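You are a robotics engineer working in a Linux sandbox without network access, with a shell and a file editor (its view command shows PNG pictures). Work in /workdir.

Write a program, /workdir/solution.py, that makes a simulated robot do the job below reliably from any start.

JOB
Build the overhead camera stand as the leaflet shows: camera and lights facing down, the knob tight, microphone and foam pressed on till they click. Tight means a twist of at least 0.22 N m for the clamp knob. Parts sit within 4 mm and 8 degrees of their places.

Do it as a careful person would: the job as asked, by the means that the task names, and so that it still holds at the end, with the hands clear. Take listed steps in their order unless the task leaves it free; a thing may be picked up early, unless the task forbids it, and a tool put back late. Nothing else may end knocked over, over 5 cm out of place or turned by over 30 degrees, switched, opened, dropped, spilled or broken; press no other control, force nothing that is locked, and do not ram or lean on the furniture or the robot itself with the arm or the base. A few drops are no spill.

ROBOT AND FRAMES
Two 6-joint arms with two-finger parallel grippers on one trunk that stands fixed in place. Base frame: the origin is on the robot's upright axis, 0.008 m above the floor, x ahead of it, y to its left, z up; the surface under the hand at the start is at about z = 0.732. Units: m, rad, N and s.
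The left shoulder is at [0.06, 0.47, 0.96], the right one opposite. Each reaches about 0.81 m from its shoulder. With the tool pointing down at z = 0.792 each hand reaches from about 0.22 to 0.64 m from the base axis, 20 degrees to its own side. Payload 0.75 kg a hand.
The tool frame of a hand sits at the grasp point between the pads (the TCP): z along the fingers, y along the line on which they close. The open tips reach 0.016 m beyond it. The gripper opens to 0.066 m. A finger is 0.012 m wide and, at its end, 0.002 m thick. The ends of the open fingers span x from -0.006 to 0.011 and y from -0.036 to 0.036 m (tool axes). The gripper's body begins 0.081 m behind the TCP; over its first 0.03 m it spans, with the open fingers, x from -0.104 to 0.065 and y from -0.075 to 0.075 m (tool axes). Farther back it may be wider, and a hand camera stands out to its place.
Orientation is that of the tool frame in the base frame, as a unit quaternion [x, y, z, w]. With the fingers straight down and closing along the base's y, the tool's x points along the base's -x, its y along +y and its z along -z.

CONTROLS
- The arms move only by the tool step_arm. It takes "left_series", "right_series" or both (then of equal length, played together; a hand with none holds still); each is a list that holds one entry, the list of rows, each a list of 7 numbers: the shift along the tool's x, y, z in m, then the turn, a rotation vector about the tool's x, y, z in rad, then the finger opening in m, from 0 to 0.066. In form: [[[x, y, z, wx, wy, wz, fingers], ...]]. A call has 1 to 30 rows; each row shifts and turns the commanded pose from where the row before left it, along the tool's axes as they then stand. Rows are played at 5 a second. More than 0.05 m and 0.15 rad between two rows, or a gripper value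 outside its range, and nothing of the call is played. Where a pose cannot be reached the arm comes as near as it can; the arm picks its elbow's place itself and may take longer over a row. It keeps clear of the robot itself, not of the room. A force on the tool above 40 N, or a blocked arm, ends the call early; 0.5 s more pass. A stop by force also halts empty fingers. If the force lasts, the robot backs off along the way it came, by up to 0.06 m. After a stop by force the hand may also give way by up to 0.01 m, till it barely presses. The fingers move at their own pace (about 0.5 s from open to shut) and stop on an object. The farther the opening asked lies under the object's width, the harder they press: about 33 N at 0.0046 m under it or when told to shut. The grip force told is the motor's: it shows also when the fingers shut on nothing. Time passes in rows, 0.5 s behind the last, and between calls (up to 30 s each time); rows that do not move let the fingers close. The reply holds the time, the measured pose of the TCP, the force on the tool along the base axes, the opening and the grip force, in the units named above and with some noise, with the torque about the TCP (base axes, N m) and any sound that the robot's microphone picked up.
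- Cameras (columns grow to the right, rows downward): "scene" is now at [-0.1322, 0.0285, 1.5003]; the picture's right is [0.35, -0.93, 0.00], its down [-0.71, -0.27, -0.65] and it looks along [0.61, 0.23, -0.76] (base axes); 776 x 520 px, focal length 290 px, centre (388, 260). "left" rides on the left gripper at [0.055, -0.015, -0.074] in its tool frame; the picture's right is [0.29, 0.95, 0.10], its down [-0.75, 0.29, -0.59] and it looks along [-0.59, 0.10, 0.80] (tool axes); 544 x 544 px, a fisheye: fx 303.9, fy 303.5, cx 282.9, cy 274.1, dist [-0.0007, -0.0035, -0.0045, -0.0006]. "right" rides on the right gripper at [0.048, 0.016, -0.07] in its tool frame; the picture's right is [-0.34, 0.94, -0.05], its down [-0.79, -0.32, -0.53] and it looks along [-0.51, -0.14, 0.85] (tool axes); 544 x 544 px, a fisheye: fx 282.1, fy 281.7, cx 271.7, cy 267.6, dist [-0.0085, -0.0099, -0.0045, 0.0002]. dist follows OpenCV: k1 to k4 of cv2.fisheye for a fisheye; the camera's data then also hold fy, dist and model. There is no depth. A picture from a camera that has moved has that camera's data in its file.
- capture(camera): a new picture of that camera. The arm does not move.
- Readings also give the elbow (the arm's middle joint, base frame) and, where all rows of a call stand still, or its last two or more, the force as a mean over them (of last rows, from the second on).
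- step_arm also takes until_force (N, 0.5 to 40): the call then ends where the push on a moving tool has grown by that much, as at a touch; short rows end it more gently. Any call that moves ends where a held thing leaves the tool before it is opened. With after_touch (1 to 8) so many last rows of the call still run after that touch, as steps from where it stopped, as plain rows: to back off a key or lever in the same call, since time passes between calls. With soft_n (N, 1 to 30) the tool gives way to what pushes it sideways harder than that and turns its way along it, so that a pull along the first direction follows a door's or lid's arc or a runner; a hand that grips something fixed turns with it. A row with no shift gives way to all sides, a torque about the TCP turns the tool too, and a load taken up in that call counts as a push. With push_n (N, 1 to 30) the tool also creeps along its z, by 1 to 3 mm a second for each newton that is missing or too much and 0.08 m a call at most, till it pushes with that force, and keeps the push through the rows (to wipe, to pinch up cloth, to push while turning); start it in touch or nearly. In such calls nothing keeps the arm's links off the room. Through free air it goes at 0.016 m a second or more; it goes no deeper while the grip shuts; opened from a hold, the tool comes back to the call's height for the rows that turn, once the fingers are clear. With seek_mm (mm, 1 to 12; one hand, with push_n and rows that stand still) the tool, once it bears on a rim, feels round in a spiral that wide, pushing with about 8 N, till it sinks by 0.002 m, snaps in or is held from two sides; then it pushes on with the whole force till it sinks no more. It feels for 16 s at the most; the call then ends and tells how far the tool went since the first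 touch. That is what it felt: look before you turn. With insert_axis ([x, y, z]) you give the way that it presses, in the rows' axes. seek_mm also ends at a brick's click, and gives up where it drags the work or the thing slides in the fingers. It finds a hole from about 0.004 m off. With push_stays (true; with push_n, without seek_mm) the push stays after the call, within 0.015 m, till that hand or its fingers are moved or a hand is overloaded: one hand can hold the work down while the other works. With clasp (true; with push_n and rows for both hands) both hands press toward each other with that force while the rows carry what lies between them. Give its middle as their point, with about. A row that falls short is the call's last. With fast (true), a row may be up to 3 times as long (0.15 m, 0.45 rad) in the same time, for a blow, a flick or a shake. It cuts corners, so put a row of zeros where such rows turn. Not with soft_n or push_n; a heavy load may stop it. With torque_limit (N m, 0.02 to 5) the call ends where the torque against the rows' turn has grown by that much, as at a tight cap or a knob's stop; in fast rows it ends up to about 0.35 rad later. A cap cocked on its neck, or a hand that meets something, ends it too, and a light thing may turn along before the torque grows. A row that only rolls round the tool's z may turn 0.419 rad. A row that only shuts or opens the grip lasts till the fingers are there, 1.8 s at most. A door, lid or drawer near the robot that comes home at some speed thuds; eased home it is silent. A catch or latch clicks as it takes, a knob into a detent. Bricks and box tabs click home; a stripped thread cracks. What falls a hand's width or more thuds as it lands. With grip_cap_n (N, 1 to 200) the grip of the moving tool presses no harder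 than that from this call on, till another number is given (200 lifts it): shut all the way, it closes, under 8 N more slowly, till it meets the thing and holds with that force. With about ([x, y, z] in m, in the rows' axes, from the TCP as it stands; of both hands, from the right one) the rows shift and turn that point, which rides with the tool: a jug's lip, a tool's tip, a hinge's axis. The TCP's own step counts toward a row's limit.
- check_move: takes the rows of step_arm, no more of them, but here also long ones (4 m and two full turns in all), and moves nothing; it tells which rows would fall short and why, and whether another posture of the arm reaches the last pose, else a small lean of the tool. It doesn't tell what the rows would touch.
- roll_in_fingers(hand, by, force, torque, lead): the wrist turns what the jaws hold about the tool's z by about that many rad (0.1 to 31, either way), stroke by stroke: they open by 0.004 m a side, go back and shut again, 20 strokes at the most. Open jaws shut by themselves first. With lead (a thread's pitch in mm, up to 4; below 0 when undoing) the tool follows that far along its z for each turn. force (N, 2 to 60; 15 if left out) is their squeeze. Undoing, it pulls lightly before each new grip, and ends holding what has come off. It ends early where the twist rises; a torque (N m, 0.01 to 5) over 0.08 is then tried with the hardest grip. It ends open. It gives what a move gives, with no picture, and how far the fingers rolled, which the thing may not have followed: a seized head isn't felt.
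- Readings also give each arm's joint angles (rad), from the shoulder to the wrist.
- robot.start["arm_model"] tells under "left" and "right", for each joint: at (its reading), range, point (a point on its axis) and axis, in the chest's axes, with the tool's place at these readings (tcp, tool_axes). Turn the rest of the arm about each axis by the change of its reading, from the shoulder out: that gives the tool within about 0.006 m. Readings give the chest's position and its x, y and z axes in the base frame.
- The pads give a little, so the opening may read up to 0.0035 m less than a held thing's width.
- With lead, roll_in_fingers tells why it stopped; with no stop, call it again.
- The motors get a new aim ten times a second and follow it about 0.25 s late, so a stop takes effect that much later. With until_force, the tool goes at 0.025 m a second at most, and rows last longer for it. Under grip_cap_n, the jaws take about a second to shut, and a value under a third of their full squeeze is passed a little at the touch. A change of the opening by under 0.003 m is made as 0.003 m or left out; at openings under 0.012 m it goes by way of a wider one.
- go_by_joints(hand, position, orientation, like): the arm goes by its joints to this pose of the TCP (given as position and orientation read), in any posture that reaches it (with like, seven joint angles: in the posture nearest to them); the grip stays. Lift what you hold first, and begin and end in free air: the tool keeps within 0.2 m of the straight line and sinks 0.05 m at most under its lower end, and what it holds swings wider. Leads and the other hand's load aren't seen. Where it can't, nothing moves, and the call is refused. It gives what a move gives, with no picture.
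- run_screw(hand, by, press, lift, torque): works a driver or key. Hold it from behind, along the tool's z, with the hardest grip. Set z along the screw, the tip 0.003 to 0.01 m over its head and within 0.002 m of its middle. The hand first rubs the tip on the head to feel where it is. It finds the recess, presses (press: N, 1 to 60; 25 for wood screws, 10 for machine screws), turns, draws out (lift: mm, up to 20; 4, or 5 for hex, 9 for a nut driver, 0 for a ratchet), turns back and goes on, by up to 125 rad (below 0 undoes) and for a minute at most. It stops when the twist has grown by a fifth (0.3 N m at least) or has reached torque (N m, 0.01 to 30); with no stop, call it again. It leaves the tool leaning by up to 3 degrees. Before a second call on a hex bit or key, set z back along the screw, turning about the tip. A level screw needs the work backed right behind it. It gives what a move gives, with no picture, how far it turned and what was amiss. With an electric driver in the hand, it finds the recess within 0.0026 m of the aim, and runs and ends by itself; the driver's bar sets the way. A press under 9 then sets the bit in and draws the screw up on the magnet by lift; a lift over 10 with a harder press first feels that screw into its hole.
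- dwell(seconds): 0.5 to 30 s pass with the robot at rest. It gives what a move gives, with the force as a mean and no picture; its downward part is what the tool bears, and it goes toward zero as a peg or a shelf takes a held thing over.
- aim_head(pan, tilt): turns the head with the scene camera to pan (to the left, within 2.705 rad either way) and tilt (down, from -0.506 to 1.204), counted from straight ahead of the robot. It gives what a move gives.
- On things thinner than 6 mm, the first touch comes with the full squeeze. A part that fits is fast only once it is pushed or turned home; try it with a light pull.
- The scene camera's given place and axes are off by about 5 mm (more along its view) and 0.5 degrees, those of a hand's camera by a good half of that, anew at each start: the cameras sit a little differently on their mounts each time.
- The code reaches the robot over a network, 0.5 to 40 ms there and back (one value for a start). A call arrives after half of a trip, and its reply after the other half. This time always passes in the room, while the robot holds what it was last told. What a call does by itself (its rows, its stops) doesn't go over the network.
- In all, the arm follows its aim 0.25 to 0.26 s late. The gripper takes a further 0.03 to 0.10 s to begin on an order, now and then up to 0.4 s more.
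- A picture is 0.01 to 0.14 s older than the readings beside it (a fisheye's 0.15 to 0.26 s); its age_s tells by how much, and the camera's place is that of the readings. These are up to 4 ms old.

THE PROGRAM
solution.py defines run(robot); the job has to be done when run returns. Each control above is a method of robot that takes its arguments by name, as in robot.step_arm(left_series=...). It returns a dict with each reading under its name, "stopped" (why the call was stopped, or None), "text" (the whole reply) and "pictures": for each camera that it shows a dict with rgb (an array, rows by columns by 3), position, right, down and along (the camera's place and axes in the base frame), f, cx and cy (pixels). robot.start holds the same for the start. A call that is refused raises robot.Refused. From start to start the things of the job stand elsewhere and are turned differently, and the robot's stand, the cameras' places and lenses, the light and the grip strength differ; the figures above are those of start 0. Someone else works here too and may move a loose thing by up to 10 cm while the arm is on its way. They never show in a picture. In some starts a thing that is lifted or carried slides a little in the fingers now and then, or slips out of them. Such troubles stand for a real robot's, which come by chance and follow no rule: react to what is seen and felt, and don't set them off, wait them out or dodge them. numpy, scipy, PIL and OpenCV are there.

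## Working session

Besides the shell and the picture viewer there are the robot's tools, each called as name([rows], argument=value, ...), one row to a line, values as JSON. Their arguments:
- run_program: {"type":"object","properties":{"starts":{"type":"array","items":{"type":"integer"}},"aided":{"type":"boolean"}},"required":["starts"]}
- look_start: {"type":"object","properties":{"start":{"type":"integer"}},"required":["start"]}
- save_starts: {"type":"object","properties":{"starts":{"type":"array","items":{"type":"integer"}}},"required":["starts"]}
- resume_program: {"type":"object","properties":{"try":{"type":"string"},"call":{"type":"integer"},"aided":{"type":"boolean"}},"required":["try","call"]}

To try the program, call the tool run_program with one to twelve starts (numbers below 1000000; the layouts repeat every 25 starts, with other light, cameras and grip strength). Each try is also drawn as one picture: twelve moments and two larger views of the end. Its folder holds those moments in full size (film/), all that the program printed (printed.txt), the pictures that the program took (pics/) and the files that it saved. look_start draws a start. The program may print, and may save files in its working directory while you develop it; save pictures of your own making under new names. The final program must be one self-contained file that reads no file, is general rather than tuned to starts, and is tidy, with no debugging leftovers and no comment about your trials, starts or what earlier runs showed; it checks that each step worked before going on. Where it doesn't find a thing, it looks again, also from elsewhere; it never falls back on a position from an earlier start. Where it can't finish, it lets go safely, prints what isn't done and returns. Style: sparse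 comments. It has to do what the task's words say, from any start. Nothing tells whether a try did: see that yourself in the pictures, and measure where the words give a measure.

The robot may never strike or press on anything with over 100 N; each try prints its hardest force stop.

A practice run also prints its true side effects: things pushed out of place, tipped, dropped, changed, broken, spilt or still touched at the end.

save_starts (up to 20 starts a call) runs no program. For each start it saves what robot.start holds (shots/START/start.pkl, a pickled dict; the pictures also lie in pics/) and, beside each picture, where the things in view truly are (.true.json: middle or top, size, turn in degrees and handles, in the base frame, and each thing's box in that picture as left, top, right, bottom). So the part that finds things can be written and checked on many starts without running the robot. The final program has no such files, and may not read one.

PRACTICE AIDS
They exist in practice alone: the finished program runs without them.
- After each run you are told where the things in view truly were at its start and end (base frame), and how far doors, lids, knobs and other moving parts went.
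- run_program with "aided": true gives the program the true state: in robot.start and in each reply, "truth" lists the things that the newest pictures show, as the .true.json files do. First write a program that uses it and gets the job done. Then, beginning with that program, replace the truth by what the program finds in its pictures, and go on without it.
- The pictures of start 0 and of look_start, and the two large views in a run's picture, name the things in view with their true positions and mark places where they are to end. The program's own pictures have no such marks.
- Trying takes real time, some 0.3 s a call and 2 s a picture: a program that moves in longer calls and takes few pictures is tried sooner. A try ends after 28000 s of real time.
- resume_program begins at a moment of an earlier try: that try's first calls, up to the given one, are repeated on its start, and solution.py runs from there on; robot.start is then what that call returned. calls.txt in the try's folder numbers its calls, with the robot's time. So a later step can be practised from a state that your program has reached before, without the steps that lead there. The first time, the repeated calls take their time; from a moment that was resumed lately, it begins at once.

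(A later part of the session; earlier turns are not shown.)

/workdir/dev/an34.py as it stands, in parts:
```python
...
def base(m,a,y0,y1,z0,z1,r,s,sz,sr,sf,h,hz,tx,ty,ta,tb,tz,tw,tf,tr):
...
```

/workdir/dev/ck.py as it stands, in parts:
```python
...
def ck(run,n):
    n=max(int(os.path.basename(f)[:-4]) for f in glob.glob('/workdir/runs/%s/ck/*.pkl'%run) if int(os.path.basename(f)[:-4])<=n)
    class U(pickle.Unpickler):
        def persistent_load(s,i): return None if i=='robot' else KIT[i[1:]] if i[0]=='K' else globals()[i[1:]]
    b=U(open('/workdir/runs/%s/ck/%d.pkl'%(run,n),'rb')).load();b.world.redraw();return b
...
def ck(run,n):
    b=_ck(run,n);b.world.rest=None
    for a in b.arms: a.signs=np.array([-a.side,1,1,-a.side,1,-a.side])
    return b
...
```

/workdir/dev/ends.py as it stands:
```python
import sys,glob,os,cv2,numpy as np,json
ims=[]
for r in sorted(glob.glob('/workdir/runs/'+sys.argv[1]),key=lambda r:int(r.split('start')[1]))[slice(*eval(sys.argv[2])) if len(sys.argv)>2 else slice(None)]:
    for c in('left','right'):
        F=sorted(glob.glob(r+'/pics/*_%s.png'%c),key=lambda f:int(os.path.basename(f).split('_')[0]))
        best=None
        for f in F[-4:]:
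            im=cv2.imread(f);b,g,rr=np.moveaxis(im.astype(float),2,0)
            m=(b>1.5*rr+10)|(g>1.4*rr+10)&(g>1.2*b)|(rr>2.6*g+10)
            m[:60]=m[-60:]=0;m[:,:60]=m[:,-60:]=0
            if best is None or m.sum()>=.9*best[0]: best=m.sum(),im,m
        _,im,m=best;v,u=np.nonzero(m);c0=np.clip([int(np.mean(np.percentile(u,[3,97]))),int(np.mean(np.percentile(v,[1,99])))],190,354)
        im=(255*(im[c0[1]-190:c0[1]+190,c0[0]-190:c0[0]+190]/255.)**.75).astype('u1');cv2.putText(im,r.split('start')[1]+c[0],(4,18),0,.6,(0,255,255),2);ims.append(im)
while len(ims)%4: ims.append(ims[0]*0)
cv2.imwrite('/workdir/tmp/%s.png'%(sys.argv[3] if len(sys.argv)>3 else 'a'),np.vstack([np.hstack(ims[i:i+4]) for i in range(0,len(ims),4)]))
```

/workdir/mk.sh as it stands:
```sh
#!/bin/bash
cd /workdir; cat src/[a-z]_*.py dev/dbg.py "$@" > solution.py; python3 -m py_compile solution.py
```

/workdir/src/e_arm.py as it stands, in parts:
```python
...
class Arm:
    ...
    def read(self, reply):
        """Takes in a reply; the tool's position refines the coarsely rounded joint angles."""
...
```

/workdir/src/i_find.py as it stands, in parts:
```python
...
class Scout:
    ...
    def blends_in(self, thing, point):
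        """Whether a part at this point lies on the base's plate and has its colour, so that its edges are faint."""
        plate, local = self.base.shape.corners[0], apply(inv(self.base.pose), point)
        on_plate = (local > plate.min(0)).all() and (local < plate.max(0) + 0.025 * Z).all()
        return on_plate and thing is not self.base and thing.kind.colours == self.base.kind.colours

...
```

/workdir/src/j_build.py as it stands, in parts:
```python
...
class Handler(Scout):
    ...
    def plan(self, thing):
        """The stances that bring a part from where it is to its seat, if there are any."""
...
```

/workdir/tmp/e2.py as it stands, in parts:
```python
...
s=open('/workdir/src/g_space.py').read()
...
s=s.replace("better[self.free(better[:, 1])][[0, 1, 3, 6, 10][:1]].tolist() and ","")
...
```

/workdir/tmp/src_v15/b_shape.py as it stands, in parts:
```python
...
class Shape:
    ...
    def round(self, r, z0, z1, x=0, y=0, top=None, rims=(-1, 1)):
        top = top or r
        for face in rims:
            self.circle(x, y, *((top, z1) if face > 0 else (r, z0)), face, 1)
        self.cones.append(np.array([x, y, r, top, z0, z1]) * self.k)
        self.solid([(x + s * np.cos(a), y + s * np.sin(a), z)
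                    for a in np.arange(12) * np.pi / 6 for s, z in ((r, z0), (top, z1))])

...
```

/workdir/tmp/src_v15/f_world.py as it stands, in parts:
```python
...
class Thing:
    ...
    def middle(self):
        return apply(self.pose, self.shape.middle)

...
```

```bash
cd /workdir && sed -n 196,207p src/j_build.py; sed -n 343,356p src/j_build.py; ./mk.sh dev/main.py; head -12 dev/data.py | cut -c1-200; cat > dev/an88.py <<'E'
exec(open('/workdir/dev/ck.py').read())
import time
def log(*a): pass
for run,n in [x.split(':') for x in sys.argv[1:]]:
    b=ck(run,int(n)); t=b.things['second light']; t0=time.time()
    print(run,n,t.middle.round(3),b.blends_in(t,t.middle),[k for k,x in b.things.items() if x.known and b.blends_in(x,x.middle)], b.base.shape.corners[0].min(0), b.base.shape.corners[0].max(0))
    r=b.plan(t)
    print([(s.arm.name,s.T[:3,3].round(3).tolist(),round(float(s.cost),1)) for s in r], round(time.time()-t0))
E
(timeout 100 python3 dev/an88.py 067_start276:1332 067_start276:1373 > tmp/o1 2>&1 &) ; timeout 100 python3 dev/an88.py 067_start301:1327 067_start301:1367 2>&1 | tail; sleep 2; cat tmp/o1 | tail
```

```text
            thing, arm.intent = arm.held, []
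            with contextlib.suppress(Trouble):
                arm.resync()
                if thing:
                    aside, above, _ = self.misfit(thing)
                    rise, mouth, _ = thing.kind.heights
                    if aside < 0.015 and -0.01 < above < (mouth - 4 * MM if arm.width > 2 * MM else rise + 0.02):
                        self.world.put(thing, thing.pose, doubt_of(2 * MM, 0.03), self.carrier(thing))
                    elif arm.width <= 2 * MM:
                        self.world.forget(thing)
                if not arm.held and not arm.opening:
                    arm.set_fingers(arm.width + 0.01)
                with contextlib.suppress(Trouble):
                    yield self.look(thing.middle, 0.14 + 0.5 * thing.shape.radius, [arm], elevation=elevation * DEG)

        heights, seen = np.arange(0, thing.kind.heights[0] + 0.01, 0.012), []
        for view in views():
            self.unsettle()
            self.sight_stand(view, thing)
            seen.append(self.track(view, thing, [thing.pose, *moved(self.seat(thing), heights[:, None] * Z)]))
            if seen.count(True) > 1 and self.seated(thing):
                return True
        if True not in seen and (False in seen or thing.name not in self.done):
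            self.world.forget(thing)
        return self.placed(thing)

exec(open('/workdir/dev/lib.py').read())
NAMES={'stand base':'base','post':'post','lamp yoke':'yoke','spacer block':'spacer','boom':'boom','washer':'washer','counterweight':'weight','camera':'camera','puck light':'first light','spare battery
STARTS=[1,7,10,11,14,22,23,24,30,34]
def raw(st): return pickle.load(open('/workdir/runs/016_start%d/views.pkl'%st,'rb'))
def mont(ims,size,name='/workdir/tmp/a.png',tags=None,W=1500):
    ims=[cv2.resize(np.ascontiguousarray(i),size,interpolation=cv2.INTER_AREA) for i in ims];c=min(len(ims),W//size[0])
    for i,t in zip(ims,tags or []): cv2.putText(i,str(t),(3,13),0,.42,(255,255,0),1,cv2.LINE_AA)
    while len(ims)%c: ims.append(ims[0]*0)
    cv2.imwrite(name,np.vstack([np.hstack(ims[i:i+c]) for i in range(0,len(ims),c)])[...,::-1])
class FakeRobot:
    def __init__(s,st): s.start=pickle.load(open('/workdir/runs/016_start%d/rec.pkl'%st,'rb'))[2]
def setup(st):
067_start301 1327 [0.49 0.26 0.77] False [] [-0.09 -0.14  0.  ] [0.09 0.03 0.01]
[('left', [0.489, 0.259, 0.756], 2.1), ('left', [0.461, -0.093, 0.757], 6.7), ('right', [0.461, -0.093, 0.757], 2.1), ('right', [0.575, -0.006, 0.908], 4.3)] 3
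067_start301 1367 [0.46 0.06 0.78] True ['second light'] [-0.09 -0.14  0.  ] [0.09 0.03 0.01]
[('right', [0.462, 0.061, 0.768], 7.1), ('right', [0.575, -0.006, 0.908], 4.4)] 2
067_start276 1332 [0.53 0.2  0.77] False [] [-0.09 -0.14  0.  ] [0.09 0.03 0.01]
[('left', [0.529, 0.198, 0.755], 3.9), ('left', [0.465, -0.093, 0.757], 7.5), ('right', [0.465, -0.093, 0.757], 2.1), ('right', [0.576, -0.009, 0.908], 4.3)] 4
067_start276 1373 [0.49 0.1  0.78] True ['second light'] [-0.09 -0.14  0.  ] [0.09 0.03 0.01]
[('right', [0.486, 0.095, 0.767], 12.1), ('right', [0.576, -0.01, 0.907], 4.6)] 2
```

```bash
cd /workdir && rm -rf tmp/src_v16 && cp -r src tmp/src_v16 && python3 dev/final.py /workdir/solution.py && cp solution.py tmp/final_v16.py && python3 -c "import solution" && grep -nE "open\(|__import__|log_|[^.]log\(" solution.py; diff tmp/final_v15.py solution.py; python3 -m pyflakes solution.py 2>/dev/null; ls runs | grep -E "start3(1[89]|2[0-7])$"
```

```text
2485 lines; longest 128 ; over 120: 27
1698a1699,1704
>     def blends_in(self, thing, point):
>         """Whether a part at this point lies on the base's plate and has its colour, so that its edges are faint."""
>         plate, local = self.base.shape.corners[0], apply(inv(self.base.pose), point)
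>         on_plate = (local > plate.min(0)).all() and (local < plate.max(0) + 0.025 * Z).all()
>         return on_plate and thing is not self.base and thing.kind.colours == self.base.kind.colours
> 
1704c1710,1711
<         good = match.count >= 10 and match.score > 0.42 and match.surprise < 60
---
>         least = 0.34 if self.blends_in(thing, thing.middle) else 0.42
>         good = match.count >= 10 and match.score > least and match.surprise < 60
1934a1942
>         costs += [6 * self.blends_in(thing, spot) for spot in spots]
```

run_program(starts=[326,318,319,320,321,322,323,324,325,327])

```text
start 326: the program ran to its end; ended at 3913 s after 2616 calls; force stops 0; side effects: stand lamp1 on the floor; picture: runs/068_start326/film.png
truly, at the start (base frame, m): stand base middle [0.455, 0.027, 0.789], turned 146.0 degrees; post middle [0.625, 0.028, 0.766], turned -36.0 degrees; lamp yoke middle [0.645, 0.285, 0.774], turned 71.0 degrees; spacer block middle [0.603, 0.391, 0.764], turned -67.0 degrees; boom middle [0.494, -0.14, 0.779], turned -89.0 degrees; washer middle [0.55, 0.261, 0.765], turned 79.0 degrees; counterweight middle [0.39, 0.239, 0.758], turned 79.0 degrees; camera middle [0.342, -0.145, 0.763], turned -68.0 degrees; puck light middle [0.528, 0.197, 0.77], turned 54.0 degrees; puck light middle [0.489, 0.257, 0.77], turned 109.0 degrees; spare battery middle [0.356, -0.26, 0.764], turned -50.0 degrees; clamp knob middle [0.369, 0.18, 0.759], turned -30.0 degrees; microphone middle [0.628, -0.346, 0.765], turned 105.0 degrees; foam windshield middle [0.552, -0.414, 0.761], turned 165.0 degrees; camera stand board middle [0.554, 0.035, 0.757], turned -98.0 degrees
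truly, at the end (base frame, m): stand base middle [0.454, 0.027, 0.789], turned 145.0 degrees; post middle [0.418, -0.021, 0.873], turned -125.0 degrees; lamp yoke middle [0.44, 0.01, 0.92], turned 143.0 degrees; spacer block middle [0.416, -0.021, 0.936], turned -127.0 degrees; boom middle [0.431, -0.001, 0.958], turned 143.0 degrees; washer middle [0.415, -0.021, 0.965], turned 92.0 degrees; counterweight middle [0.384, -0.063, 0.958], turned -131.0 degrees; camera middle [0.474, 0.054, 0.96], turned 143.0 degrees; puck light middle [0.52, -0.011, 0.923], turned -9.0 degrees; puck light middle [-0.25, 0.478, 0.028], turned 105.0 degrees; spare battery middle [0.371, 0.012, 0.776], turned 145.0 degrees; clamp knob middle [0.415, -0.021, 0.976], turned -120.0 degrees; microphone middle [0.626, -0.346, 0.765], turned -176.0 degrees; foam windshield middle [0.552, -0.414, 0.761], turned 165.0 degrees
Stopped: the first light isn't mounted: it can't be found.
Not done: first light, microphone, foam.

start 318: the program ran to its end; ended at 2047 s after 1320 calls; force stops 0; side effects: none; picture: runs/068_start318/film.png
truly, at the start (base frame, m): stand base middle [0.442, 0.152, 0.775], turned -86.0 degrees; post middle [0.578, 0.149, 0.752], turned -79.0 degrees; lamp yoke middle [0.564, 0.509, 0.753], turned -71.0 degrees; spacer block middle [0.31, -0.052, 0.741], turned -92.0 degrees; boom middle [0.472, -0.015, 0.765], turned 86.0 degrees; washer middle [0.432, 0.38, 0.751], turned -82.0 degrees; counterweight middle [0.415, 0.3, 0.751], turned -67.0 degrees; camera middle [0.489, -0.105, 0.756], turned -131.0 degrees; puck light middle [0.417, 0.502, 0.756], turned -162.0 degrees; puck light middle [0.316, 0.373, 0.756], turned 8.0 degrees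; spare battery middle [0.628, -0.078, 0.751], turned 34.0 degrees; clamp knob middle [0.336, 0.519, 0.752], turned -113.0 degrees; microphone middle [0.656, -0.266, 0.743], turned -167.0 degrees; foam windshield middle [0.377, -0.132, 0.754], turned -143.0 degrees; camera stand board middle [0.483, 0.161, 0.743], turned -85.0 degrees
truly, at the end (base frame, m): stand base middle [0.442, 0.152, 0.775], turned -86.0 degrees; post middle [0.501, 0.156, 0.861], turned 4.0 degrees; lamp yoke middle [0.461, 0.153, 0.909], turned -86.0 degrees; spacer block middle [0.5, 0.156, 0.926], turned 4.0 degrees; boom middle [0.474, 0.154, 0.948], turned -86.0 degrees; counterweight middle [0.553, 0.159, 0.95], turned 26.0 degrees; camera middle [0.405, 0.149, 0.948], turned -87.0 degrees; puck light middle [0.423, 0.228, 0.909], turned 158.0 degrees; puck light middle [0.434, 0.073, 0.909], turned 131.0 degrees; spare battery middle [0.506, 0.096, 0.764], turned 93.0 degrees; clamp knob middle [0.5, 0.155, 0.967], turned 180.0 degrees; microphone middle [0.454, 0.152, 0.959], turned -81.0 degrees; foam windshield middle [0.454, 0.152, 0.979], turned -155.0 degrees
The stand is built.

start 319: the program ran to its end; ended at 2354 s after 1576 calls; force stops 0; side effects: none; picture: runs/068_start319/film.png
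truly, at the start (base frame, m): stand base middle [0.473, -0.016, 0.777], turned -98.0 degrees; post middle [0.61, -0.03, 0.754], turned 45.0 degrees; lamp yoke middle [0.624, 0.297, 0.76], turned 102.0 degrees; spacer block middle [0.344, -0.074, 0.743], turned -129.0 degrees; boom middle [0.477, -0.164, 0.766], turned 79.0 degrees; washer middle [0.495, 0.225, 0.752], turned -79.0 degrees; counterweight middle [0.38, 0.141, 0.753], turned 82.0 degrees; camera middle [0.476, -0.257, 0.758], turned 50.0 degrees; puck light middle [0.525, 0.177, 0.758], turned 16.0 degrees; puck light middle [0.383, 0.407, 0.75], turned -179.0 degrees; spare battery middle [0.665, -0.293, 0.752], turned 41.0 degrees; clamp knob middle [0.525, 0.333, 0.754], turned -93.0 degrees; microphone middle [0.608, -0.383, 0.753], turned 101.0 degrees; foam windshield middle [0.502, -0.375, 0.756], turned 40.0 degrees; camera stand board middle [0.521, 0.001, 0.745], turned -92.0 degrees
truly, at the end (base frame, m): stand base middle [0.473, -0.016, 0.777], turned -98.0 degrees; post middle [0.531, -0.024, 0.862], turned -8.0 degrees; lamp yoke middle [0.492, -0.018, 0.909], turned -98.0 degrees; spacer block middle [0.531, -0.023, 0.926], turned -98.0 degrees; boom middle [0.505, -0.02, 0.948], turned -98.0 degrees; washer middle [0.531, -0.023, 0.955], turned -137.0 degrees; counterweight middle [0.583, -0.03, 0.949], turned 104.0 degrees; camera middle [0.437, -0.009, 0.948], turned -98.0 degrees; puck light middle [0.471, 0.062, 0.909], turned -22.0 degrees; puck light middle [0.45, -0.088, 0.91], turned 105.0 degrees; spare battery middle [0.524, -0.083, 0.766], turned 81.0 degrees; clamp knob middle [0.531, -0.023, 0.966], turned -39.0 degrees; microphone middle [0.486, -0.017, 0.959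], turned -63.0 degrees; foam windshield middle [0.485, -0.017, 0.978], turned 2.0 degrees
The stand is built.

start 320: the program ran to its end; ended at 2435 s after 1611 calls; force stops 0; side effects: none; picture: runs/068_start320/film.png
truly, at the start (base frame, m): stand base middle [0.487, -0.027, 0.779], turned -94.0 degrees; post middle [0.632, -0.048, 0.756], turned 59.0 degrees; lamp yoke middle [0.651, 0.212, 0.764], turned 88.0 degrees; spacer block middle [0.522, 0.333, 0.753], turned 85.0 degrees; boom middle [0.45, -0.218, 0.766], turned 103.0 degrees; washer middle [0.533, 0.196, 0.754], turned -95.0 degrees; counterweight middle [0.461, 0.343, 0.755], turned -9.0 degrees; camera middle [0.531, -0.39, 0.76], turned 136.0 degrees; puck light middle [0.474, 0.14, 0.76], turned 74.0 degrees; puck light middle [0.449, 0.187, 0.76], turned 156.0 degrees; spare battery middle [0.351, -0.366, 0.755], turned 82.0 degrees; clamp knob middle [0.553, 0.269, 0.756], turned -45.0 degrees; microphone middle [0.444, -0.32, 0.755], turned -124.0 degrees; foam windshield middle [0.648, -0.19, 0.758], turned -167.0 degrees; camera stand board middle [0.53, -0.038, 0.746], turned -98.0 degrees
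truly, at the end (base frame, m): stand base middle [0.487, -0.027, 0.779], turned -94.0 degrees; post middle [0.547, -0.031, 0.868], turned 86.0 degrees; lamp yoke middle [0.506, -0.027, 0.916], turned -94.0 degrees; spacer block middle [0.547, -0.03, 0.934], turned -4.0 degrees; boom middle [0.52, -0.029, 0.957], turned -94.0 degrees; washer middle [0.547, -0.031, 0.964], turned -72.0 degrees; counterweight middle [0.601, -0.035, 0.958], turned 49.0 degrees; camera middle [0.448, -0.023, 0.957], turned -94.0 degrees; puck light middle [0.479, 0.053, 0.917], turned 100.0 degrees; puck light middle [0.468, -0.103, 0.917], turned -73.0 degrees; spare battery middle [0.545, -0.091, 0.768], turned 86.0 degrees; clamp knob middle [0.547, -0.03, 0.976], turned -176.0 degrees; microphone middle [0.5, -0.027, 0.968], turned -90.0 degrees; foam windshield middle [0.499, -0.027, 0.988], turned 174.0 degrees
The stand is built.

start 321: the program ran to its end; ended at 3336 s after 2089 calls; force stops 0; side effects: stand lamp0 on the floor; picture: runs/068_start321/film.png
truly, at the start (base frame, m): stand base middle [0.384, 0.086, 0.779], turned -89.0 degrees; post middle [0.532, 0.063, 0.756], turned -43.0 degrees; lamp yoke middle [0.566, 0.39, 0.757], turned -146.0 degrees; spacer block middle [0.574, 0.182, 0.753], turned -55.0 degrees; boom middle [0.446, -0.091, 0.768], turned -86.0 degrees; washer middle [0.4, 0.295, 0.754], turned -90.0 degrees; counterweight middle [0.275, 0.127, 0.751], turned -114.0 degrees; camera middle [0.593, -0.099, 0.76], turned 151.0 degrees; puck light middle [0.365, 0.462, 0.756], turned -21.0 degrees; puck light middle [0.309, 0.238, 0.759], turned -145.0 degrees; spare battery middle [0.313, -0.174, 0.755], turned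 19.0 degrees; clamp knob middle [0.301, 0.457, 0.748], turned -146.0 degrees; microphone middle [0.557, -0.281, 0.755], turned -178.0 degrees; foam windshield middle [0.625, 0.041, 0.75], turned -98.0 degrees; camera stand board middle [0.451, 0.07, 0.746], turned -86.0 degrees
truly, at the end (base frame, m): stand base middle [0.384, 0.086, 0.779], turned -89.0 degrees; post middle [0.443, 0.087, 0.865], turned 1.0 degrees; lamp yoke middle [0.403, 0.086, 0.912], turned -90.0 degrees; spacer block middle [0.442, 0.087, 0.929], turned 0.0 degrees; boom middle [0.417, 0.087, 0.951], turned -90.0 degrees; washer middle [0.442, 0.086, 0.958], turned 111.0 degrees; counterweight middle [0.495, 0.087, 0.953], turned 98.0 degrees; camera middle [0.346, 0.087, 0.951], turned -90.0 degrees; puck light middle [0.371, 0.01, 0.912], turned -16.0 degrees; spare battery middle [0.445, 0.028, 0.767], turned -89.0 degrees; clamp knob middle [0.442, 0.087, 0.969], turned 24.0 degrees; microphone middle [0.396, 0.087, 0.962], turned -104.0 degrees; foam windshield middle [0.396, 0.087, 0.981], turned 175.0 degrees
Stopped: the second light isn't mounted: it can't be found.
Not done: second light.

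start 322: the program ran to its end; ended at 2006 s after 1297 calls; force stops 0; side effects: none; picture: runs/068_start322/film.png
truly, at the start (base frame, m): stand base middle [0.456, 0.103, 0.791], turned -1.0 degrees; post middle [0.585, 0.06, 0.767], turned -56.0 degrees; lamp yoke middle [0.606, 0.414, 0.774], turned 101.0 degrees; spacer block middle [0.343, 0.257, 0.761], turned -10.0 degrees; boom middle [0.488, -0.099, 0.78], turned -92.0 degrees; washer middle [0.48, 0.302, 0.766], turned 78.0 degrees; counterweight middle [0.491, 0.431, 0.766], turned 22.0 degrees; camera middle [0.324, -0.16, 0.767], turned 13.0 degrees; puck light middle [0.346, 0.329, 0.767], turned 93.0 degrees; puck light middle [0.334, 0.389, 0.763], turned -22.0 degrees; spare battery middle [0.434, -0.279, 0.766], turned -124.0 degrees; clamp knob middle [0.436, 0.347, 0.767], turned 115.0 degrees; microphone middle [0.615, -0.297, 0.766], turned -175.0 degrees; foam windshield middle [0.636, -0.138, 0.77], turned -91.0 degrees; camera stand board middle [0.506, 0.07, 0.758], turned -92.0 degrees
truly, at the end (base frame, m): stand base middle [0.457, 0.102, 0.791], turned -1.0 degrees; post middle [0.458, 0.162, 0.877], turned -91.0 degrees; lamp yoke middle [0.457, 0.121, 0.925], turned -2.0 degrees; spacer block middle [0.458, 0.161, 0.943], turned 89.0 degrees; boom middle [0.457, 0.135, 0.965], turned -2.0 degrees; counterweight middle [0.46, 0.214, 0.966], turned -102.0 degrees; camera middle [0.454, 0.064, 0.964], turned -2.0 degrees; puck light middle [0.534, 0.086, 0.926], turned -172.0 degrees; puck light middle [0.379, 0.091, 0.925], turned 151.0 degrees; spare battery middle [0.519, 0.161, 0.78], turned -1.0 degrees; clamp knob middle [0.458, 0.161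, 0.983], turned -131.0 degrees; microphone middle [0.457, 0.115, 0.976], turned -125.0 degrees; foam windshield middle [0.457, 0.114, 0.995], turned -93.0 degrees
The stand is built.

start 323: the program ran to its end; ended at 2144 s after 1428 calls; force stops 0; side effects: none; picture: runs/068_start323/film.png
truly, at the start (base frame, m): stand base middle [0.392, 0.011, 0.773], turned -94.0 degrees; post middle [0.512, -0.024, 0.75], turned -63.0 degrees; lamp yoke middle [0.55, 0.246, 0.757], turned -96.0 degrees; spacer block middle [0.453, 0.16, 0.747], turned -99.0 degrees; boom middle [0.347, -0.217, 0.759], turned -71.0 degrees; washer middle [0.432, 0.222, 0.748], turned -102.0 degrees; counterweight middle [0.298, 0.277, 0.745], turned -2.0 degrees; camera middle [0.443, -0.388, 0.754], turned 134.0 degrees; puck light middle [0.425, 0.382, 0.753], turned -48.0 degrees; puck light middle [0.327, 0.189, 0.753], turned 41.0 degrees; spare battery middle [0.522, -0.321, 0.749], turned -1.0 degrees; clamp knob middle [0.619, 0.049, 0.744], turned -162.0 degrees; microphone middle [0.579, -0.123, 0.748], turned -94.0 degrees; foam windshield middle [0.618, -0.18, 0.744], turned -8.0 degrees; camera stand board middle [0.439, -0.009, 0.74], turned -96.0 degrees
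truly, at the end (base frame, m): stand base middle [0.392, 0.011, 0.773], turned -94.0 degrees; post middle [0.453, 0.007, 0.861], turned 86.0 degrees; lamp yoke middle [0.411, 0.01, 0.91], turned -95.0 degrees; spacer block middle [0.452, 0.007, 0.928], turned -95.0 degrees; boom middle [0.426, 0.01, 0.95], turned -96.0 degrees; washer middle [0.452, 0.007, 0.958], turned 83.0 degrees; counterweight middle [0.507, 0.002, 0.952], turned 150.0 degrees; camera middle [0.354, 0.017, 0.95], turned -95.0 degrees; puck light middle [0.385, 0.091, 0.91], turned 38.0 degrees; puck light middle [0.372, -0.066, 0.911], turned 82.0 degrees; spare battery middle [0.45, -0.053, 0.762], turned 86.0 degrees; clamp knob middle [0.452, 0.007, 0.969], turned -128.0 degrees; microphone middle [0.405, 0.012, 0.961], turned -103.0 degrees; foam windshield middle [0.405, 0.012, 0.981], turned -86.0 degrees
The stand is built.

start 324: the program ran to its end; ended at 1843 s after 1211 calls; force stops 0; side effects: none; picture: runs/068_start324/film.png
truly, at the start (base frame, m): stand base middle [0.405, -0.081, 0.784], turned 78.0 degrees; post middle [0.551, -0.133, 0.76], turned 37.0 degrees; lamp yoke middle [0.58, 0.146, 0.768], turned -97.0 degrees; spacer block middle [0.445, -0.237, 0.757], turned 0.0 degrees; boom middle [0.562, -0.421, 0.766], turned 6.0 degrees; washer middle [0.46, 0.125, 0.759], turned 85.0 degrees; counterweight middle [0.416, 0.266, 0.759], turned 0.0 degrees; camera middle [0.308, -0.408, 0.767], turned -79.0 degrees; puck light middle [0.47, 0.272, 0.764], turned 165.0 degrees; puck light middle [0.679, 0.301, 0.757], turned 21.0 degrees; spare battery middle [0.456, -0.323, 0.759], turned 17.0 degrees; clamp knob middle [0.386, 0.188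, 0.76], turned -118.0 degrees; microphone middle [0.384, -0.403, 0.759], turned 129.0 degrees; foam windshield middle [0.562, -0.3, 0.763], turned -139.0 degrees; camera stand board middle [0.467, -0.103, 0.751], turned -97.0 degrees
truly, at the end (base frame, m): stand base middle [0.403, -0.083, 0.784], turned 79.0 degrees; post middle [0.345, -0.071, 0.87], turned 169.0 degrees; lamp yoke middle [0.385, -0.079, 0.917], turned 79.0 degrees; spacer block middle [0.346, -0.071, 0.935], turned 168.0 degrees; boom middle [0.371, -0.077, 0.957], turned 78.0 degrees; washer middle [0.346, -0.071, 0.965], turned 158.0 degrees; counterweight middle [0.294, -0.06, 0.959], turned 117.0 degrees; camera middle [0.44, -0.092, 0.957], turned 77.0 degrees; puck light middle [0.432, -0.01, 0.918], turned -41.0 degrees; puck light middle [0.401, -0.161, 0.918], turned 3.0 degrees; spare battery middle [0.356, -0.012, 0.772], turned -101.0 degrees; clamp knob middle [0.346, -0.071, 0.976], turned -80.0 degrees; microphone middle [0.391, -0.081, 0.968], turned -109.0 degrees; foam windshield middle [0.391, -0.081, 0.988], turned 85.0 degrees
The stand is built.

start 325: the program ran to its end; ended at 1900 s after 1332 calls; force stops 0; side effects: none; picture: runs/068_start325/film.png
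truly, at the start (base frame, m): stand base middle [0.346, 0.091, 0.772], turned -92.0 degrees; post middle [0.531, 0.058, 0.75], turned -45.0 degrees; lamp yoke middle [0.506, 0.28, 0.756], turned -124.0 degrees; spacer block middle [0.634, 0.101, 0.739], turned -54.0 degrees; boom middle [0.399, -0.083, 0.762], turned -93.0 degrees; washer middle [0.42, 0.317, 0.748], turned -105.0 degrees; counterweight middle [0.424, 0.431, 0.749], turned -122.0 degrees; camera middle [0.561, -0.136, 0.754], turned -13.0 degrees; puck light middle [0.334, 0.382, 0.753], turned -172.0 degrees; puck light middle [0.319, 0.441, 0.753], turned 180.0 degrees; spare battery middle [0.446, -0.198, 0.749], turned -25.0 degrees; clamp knob middle [0.28, 0.228, 0.742], turned 5.0 degrees; microphone middle [0.306, -0.243, 0.749], turned 2.0 degrees; foam windshield middle [0.567, -0.221, 0.752], turned 4.0 degrees; camera stand board middle [0.445, 0.084, 0.74], turned -92.0 degrees
truly, at the end (base frame, m): stand base middle [0.346, 0.091, 0.772], turned -92.0 degrees; post middle [0.404, 0.089, 0.86], turned -2.0 degrees; lamp yoke middle [0.363, 0.091, 0.908], turned -93.0 degrees; spacer block middle [0.403, 0.089, 0.926], turned -93.0 degrees; boom middle [0.376, 0.091, 0.948], turned -93.0 degrees; washer middle [0.402, 0.089, 0.956], turned 155.0 degrees; counterweight middle [0.456, 0.086, 0.951], turned 63.0 degrees; camera middle [0.305, 0.094, 0.947], turned -93.0 degrees; puck light middle [0.326, 0.015, 0.908], turned 135.0 degrees; puck light middle [0.334, 0.17, 0.908], turned -62.0 degrees; spare battery middle [0.404, 0.029, 0.762], turned 88.0 degrees; clamp knob middle [0.402, 0.089, 0.967], turned -37.0 degrees; microphone middle [0.355, 0.092, 0.959], turned -94.0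 degrees; foam windshield middle [0.355, 0.092, 0.978], turned 2.0 degrees
The stand is built.

start 327: the program ran to its end; ended at 2044 s after 1401 calls; force stops 0; side effects: none; picture: runs/068_start327/film.png
truly, at the start (base frame, m): stand base middle [0.43, 0.051, 0.79], turned -96.0 degrees; post middle [0.574, 0.067, 0.767], turned 59.0 degrees; lamp yoke middle [0.552, 0.286, 0.772], turned 120.0 degrees; spacer block middle [0.375, 0.3, 0.764], turned 179.0 degrees; boom middle [0.372, -0.091, 0.78], turned -80.0 degrees; washer middle [0.415, 0.298, 0.765], turned 124.0 degrees; counterweight middle [0.367, 0.229, 0.766], turned 82.0 degrees; camera middle [0.601, -0.163, 0.771], turned -173.0 degrees; puck light middle [0.346, 0.379, 0.771], turned 118.0 degrees; puck light middle [0.287, 0.064, 0.763], turned -178.0 degrees; spare battery middle [0.341, -0.223, 0.766], turned 83.0 degrees; clamp knob middle [0.309, 0.427, 0.767], turned 147.0 degrees; microphone middle [0.425, -0.292, 0.766], turned -87.0 degrees; foam windshield middle [0.51, -0.128, 0.769], turned -72.0 degrees; camera stand board middle [0.469, 0.077, 0.758], turned -86.0 degrees
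truly, at the end (base frame, m): stand base middle [0.43, 0.051, 0.79], turned -96.0 degrees; post middle [0.489, 0.044, 0.876], turned -6.0 degrees; lamp yoke middle [0.449, 0.049, 0.923], turned -97.0 degrees; spacer block middle [0.488, 0.044, 0.941], turned -7.0 degrees; boom middle [0.462, 0.048, 0.963], turned -98.0 degrees; washer middle [0.488, 0.044, 0.97], turned -30.0 degrees; counterweight middle [0.541, 0.037, 0.965], turned 178.0 degrees; camera middle [0.393, 0.057, 0.963], turned -97.0 degrees; puck light middle [0.425, 0.13, 0.924], turned 141.0 degrees; puck light middle [0.407, -0.024, 0.924], turned -167.0 degrees; spare battery middle [0.483, -0.014, 0.778], turned 84.0 degrees; clamp knob middle [0.488, 0.044, 0.981], turned 27.0 degrees; microphone middle [0.442, 0.05, 0.974], turned -87.0 degrees; foam windshield middle [0.442, 0.05, 0.993], turned -124.0 degrees
The stand is built.
```

```bash
cd /workdir; for s in 326 321; do echo == $s; ls runs/068_start$s; grep -niE "thud|click|snap|sound|left the|slid" runs/068_start$s/calls.txt | cut -c1-200 | head -20; done; sed -n 180,235p runs/068_start326/calls.txt | cut -c1-140
```

```text
== 326
calls.txt
film
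film.png
pics
printed.txt
solution.py
== 321
calls.txt
film
film.png
pics
printed.txt
solution.py
180 272.5 s step_arm
181 274.0 s step_arm
182 275.4 s step_arm
183 276.7 s step_arm
184 277.8 s step_arm
185 279.0 s step_arm
186 280.3 s step_arm
187 281.4 s dwell
188 281.4 s capture
189 282.4 s step_arm
190 283.4 s step_arm
191 285.3 s step_arm
192 286.4 s dwell
193 286.4 s capture
194 286.6 s capture
195 292.9 s step_arm
196 293.7 s go_by_joints
197 297.0 s step_arm
198 297.8 s go_by_joints
199 298.9 s step_arm
200 300.0 s dwell
201 300.0 s capture
202 305.1 s step_arm
203 305.9 s go_by_joints
204 306.9 s dwell
205 307.0 s capture
206 309.7 s step_arm
207 316.2 s step_arm
208 316.9 s go_by_joints
209 318.0 s dwell
210 318.0 s capture
211 319.7 s step_arm
212 320.7 s dwell
213 320.7 s capture
214 322.2 s step_arm
215 323.1 s step_arm
216 324.3 s step_arm
217 325.8 s step_arm
218 326.9 s dwell
219 326.9 s capture
220 337.4 s step_arm
221 344.0 s step_arm
222 346.1 s step_arm
223 346.9 s go_by_joints
224 347.9 s dwell
225 347.9 s capture
226 349.2 s step_arm
227 350.6 s step_arm
228 356.0 s step_arm
229 356.7 s go_by_joints
230 357.9 s step_arm
231 358.9 s dwell
232 358.9 s capture
233 359.1 s capture
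234 360.4 s step_arm
235 361.4 s step_arm
```

```bash
cd /workdir && cmp solution.py runs/068_start318/solution.py && echo same; timeout 25 python3 dev/ends.py '068*' 0,5 a & (cd /workdir; timeout 25 python3 dev/ends.py '068*' 5,10 b); wait
```

```text
same
```

View /workdir/runs/068_start321/film.png

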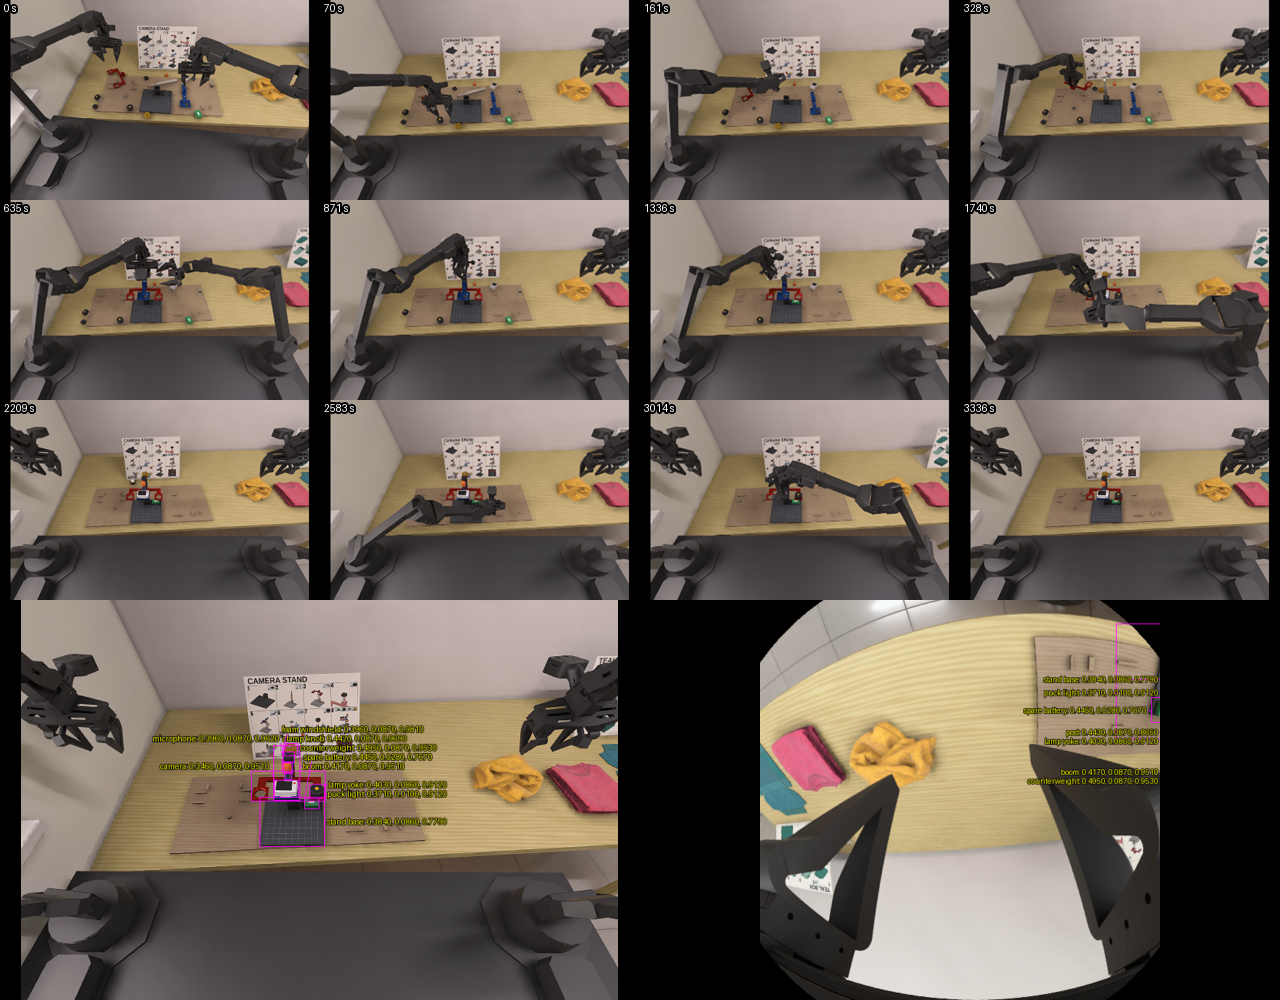

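View /workdir/runs/068_start326/film.png

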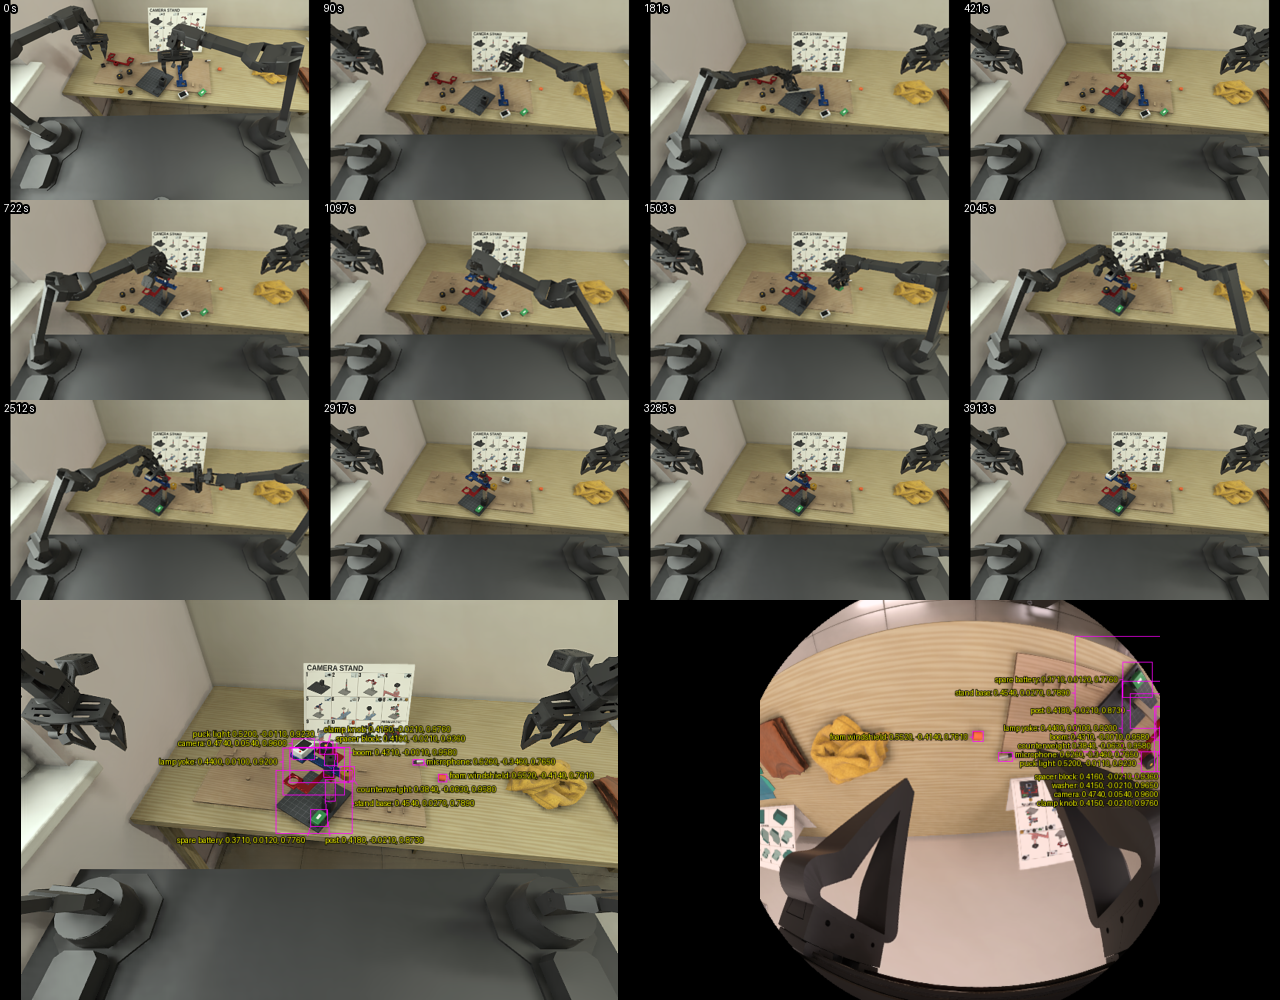

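View /workdir/tmp/a.png

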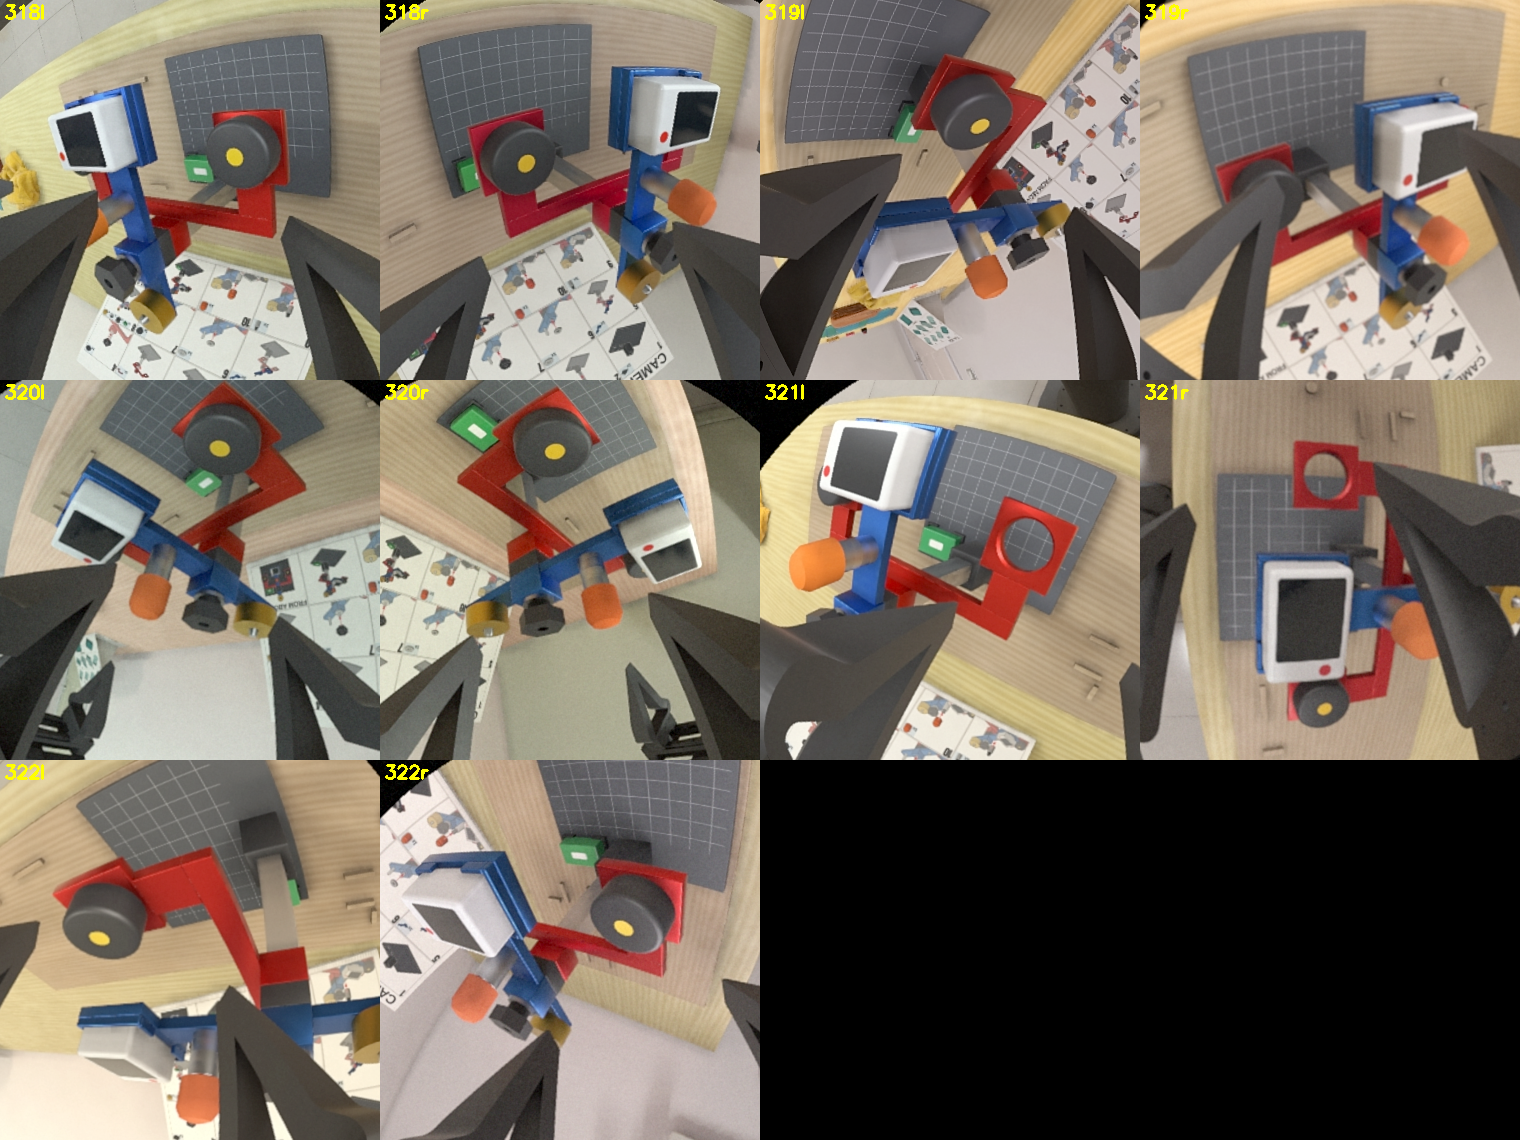

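View /workdir/tmp/b.png

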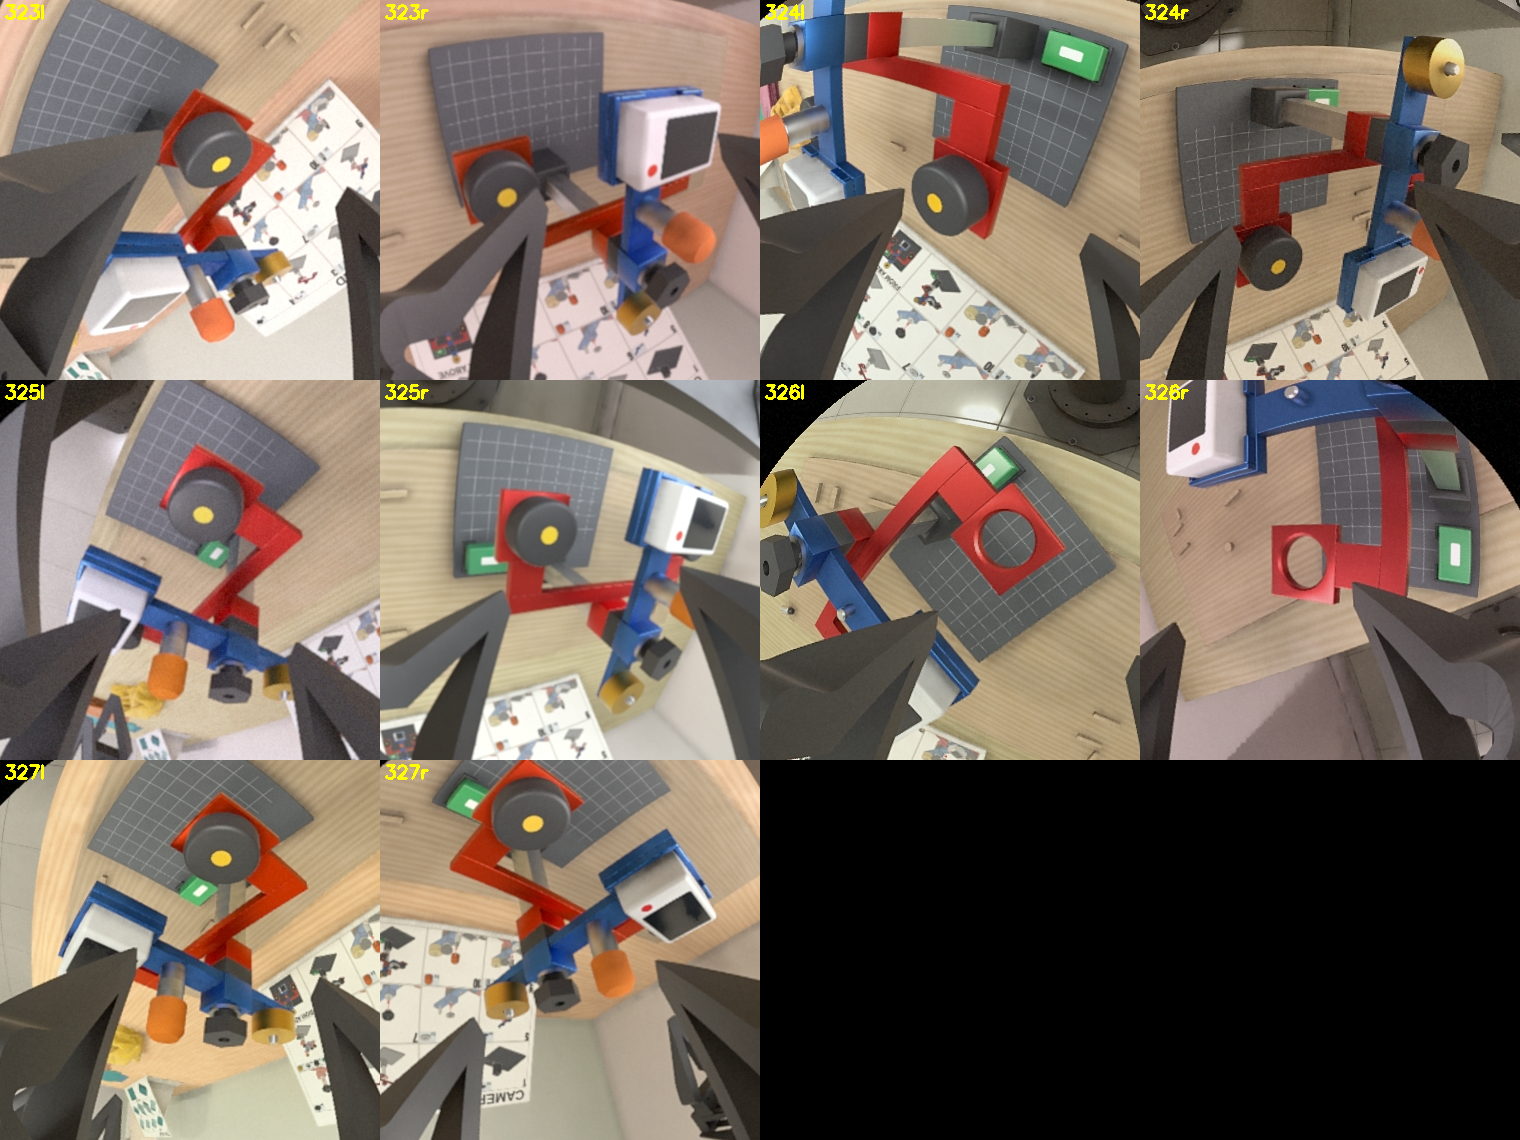

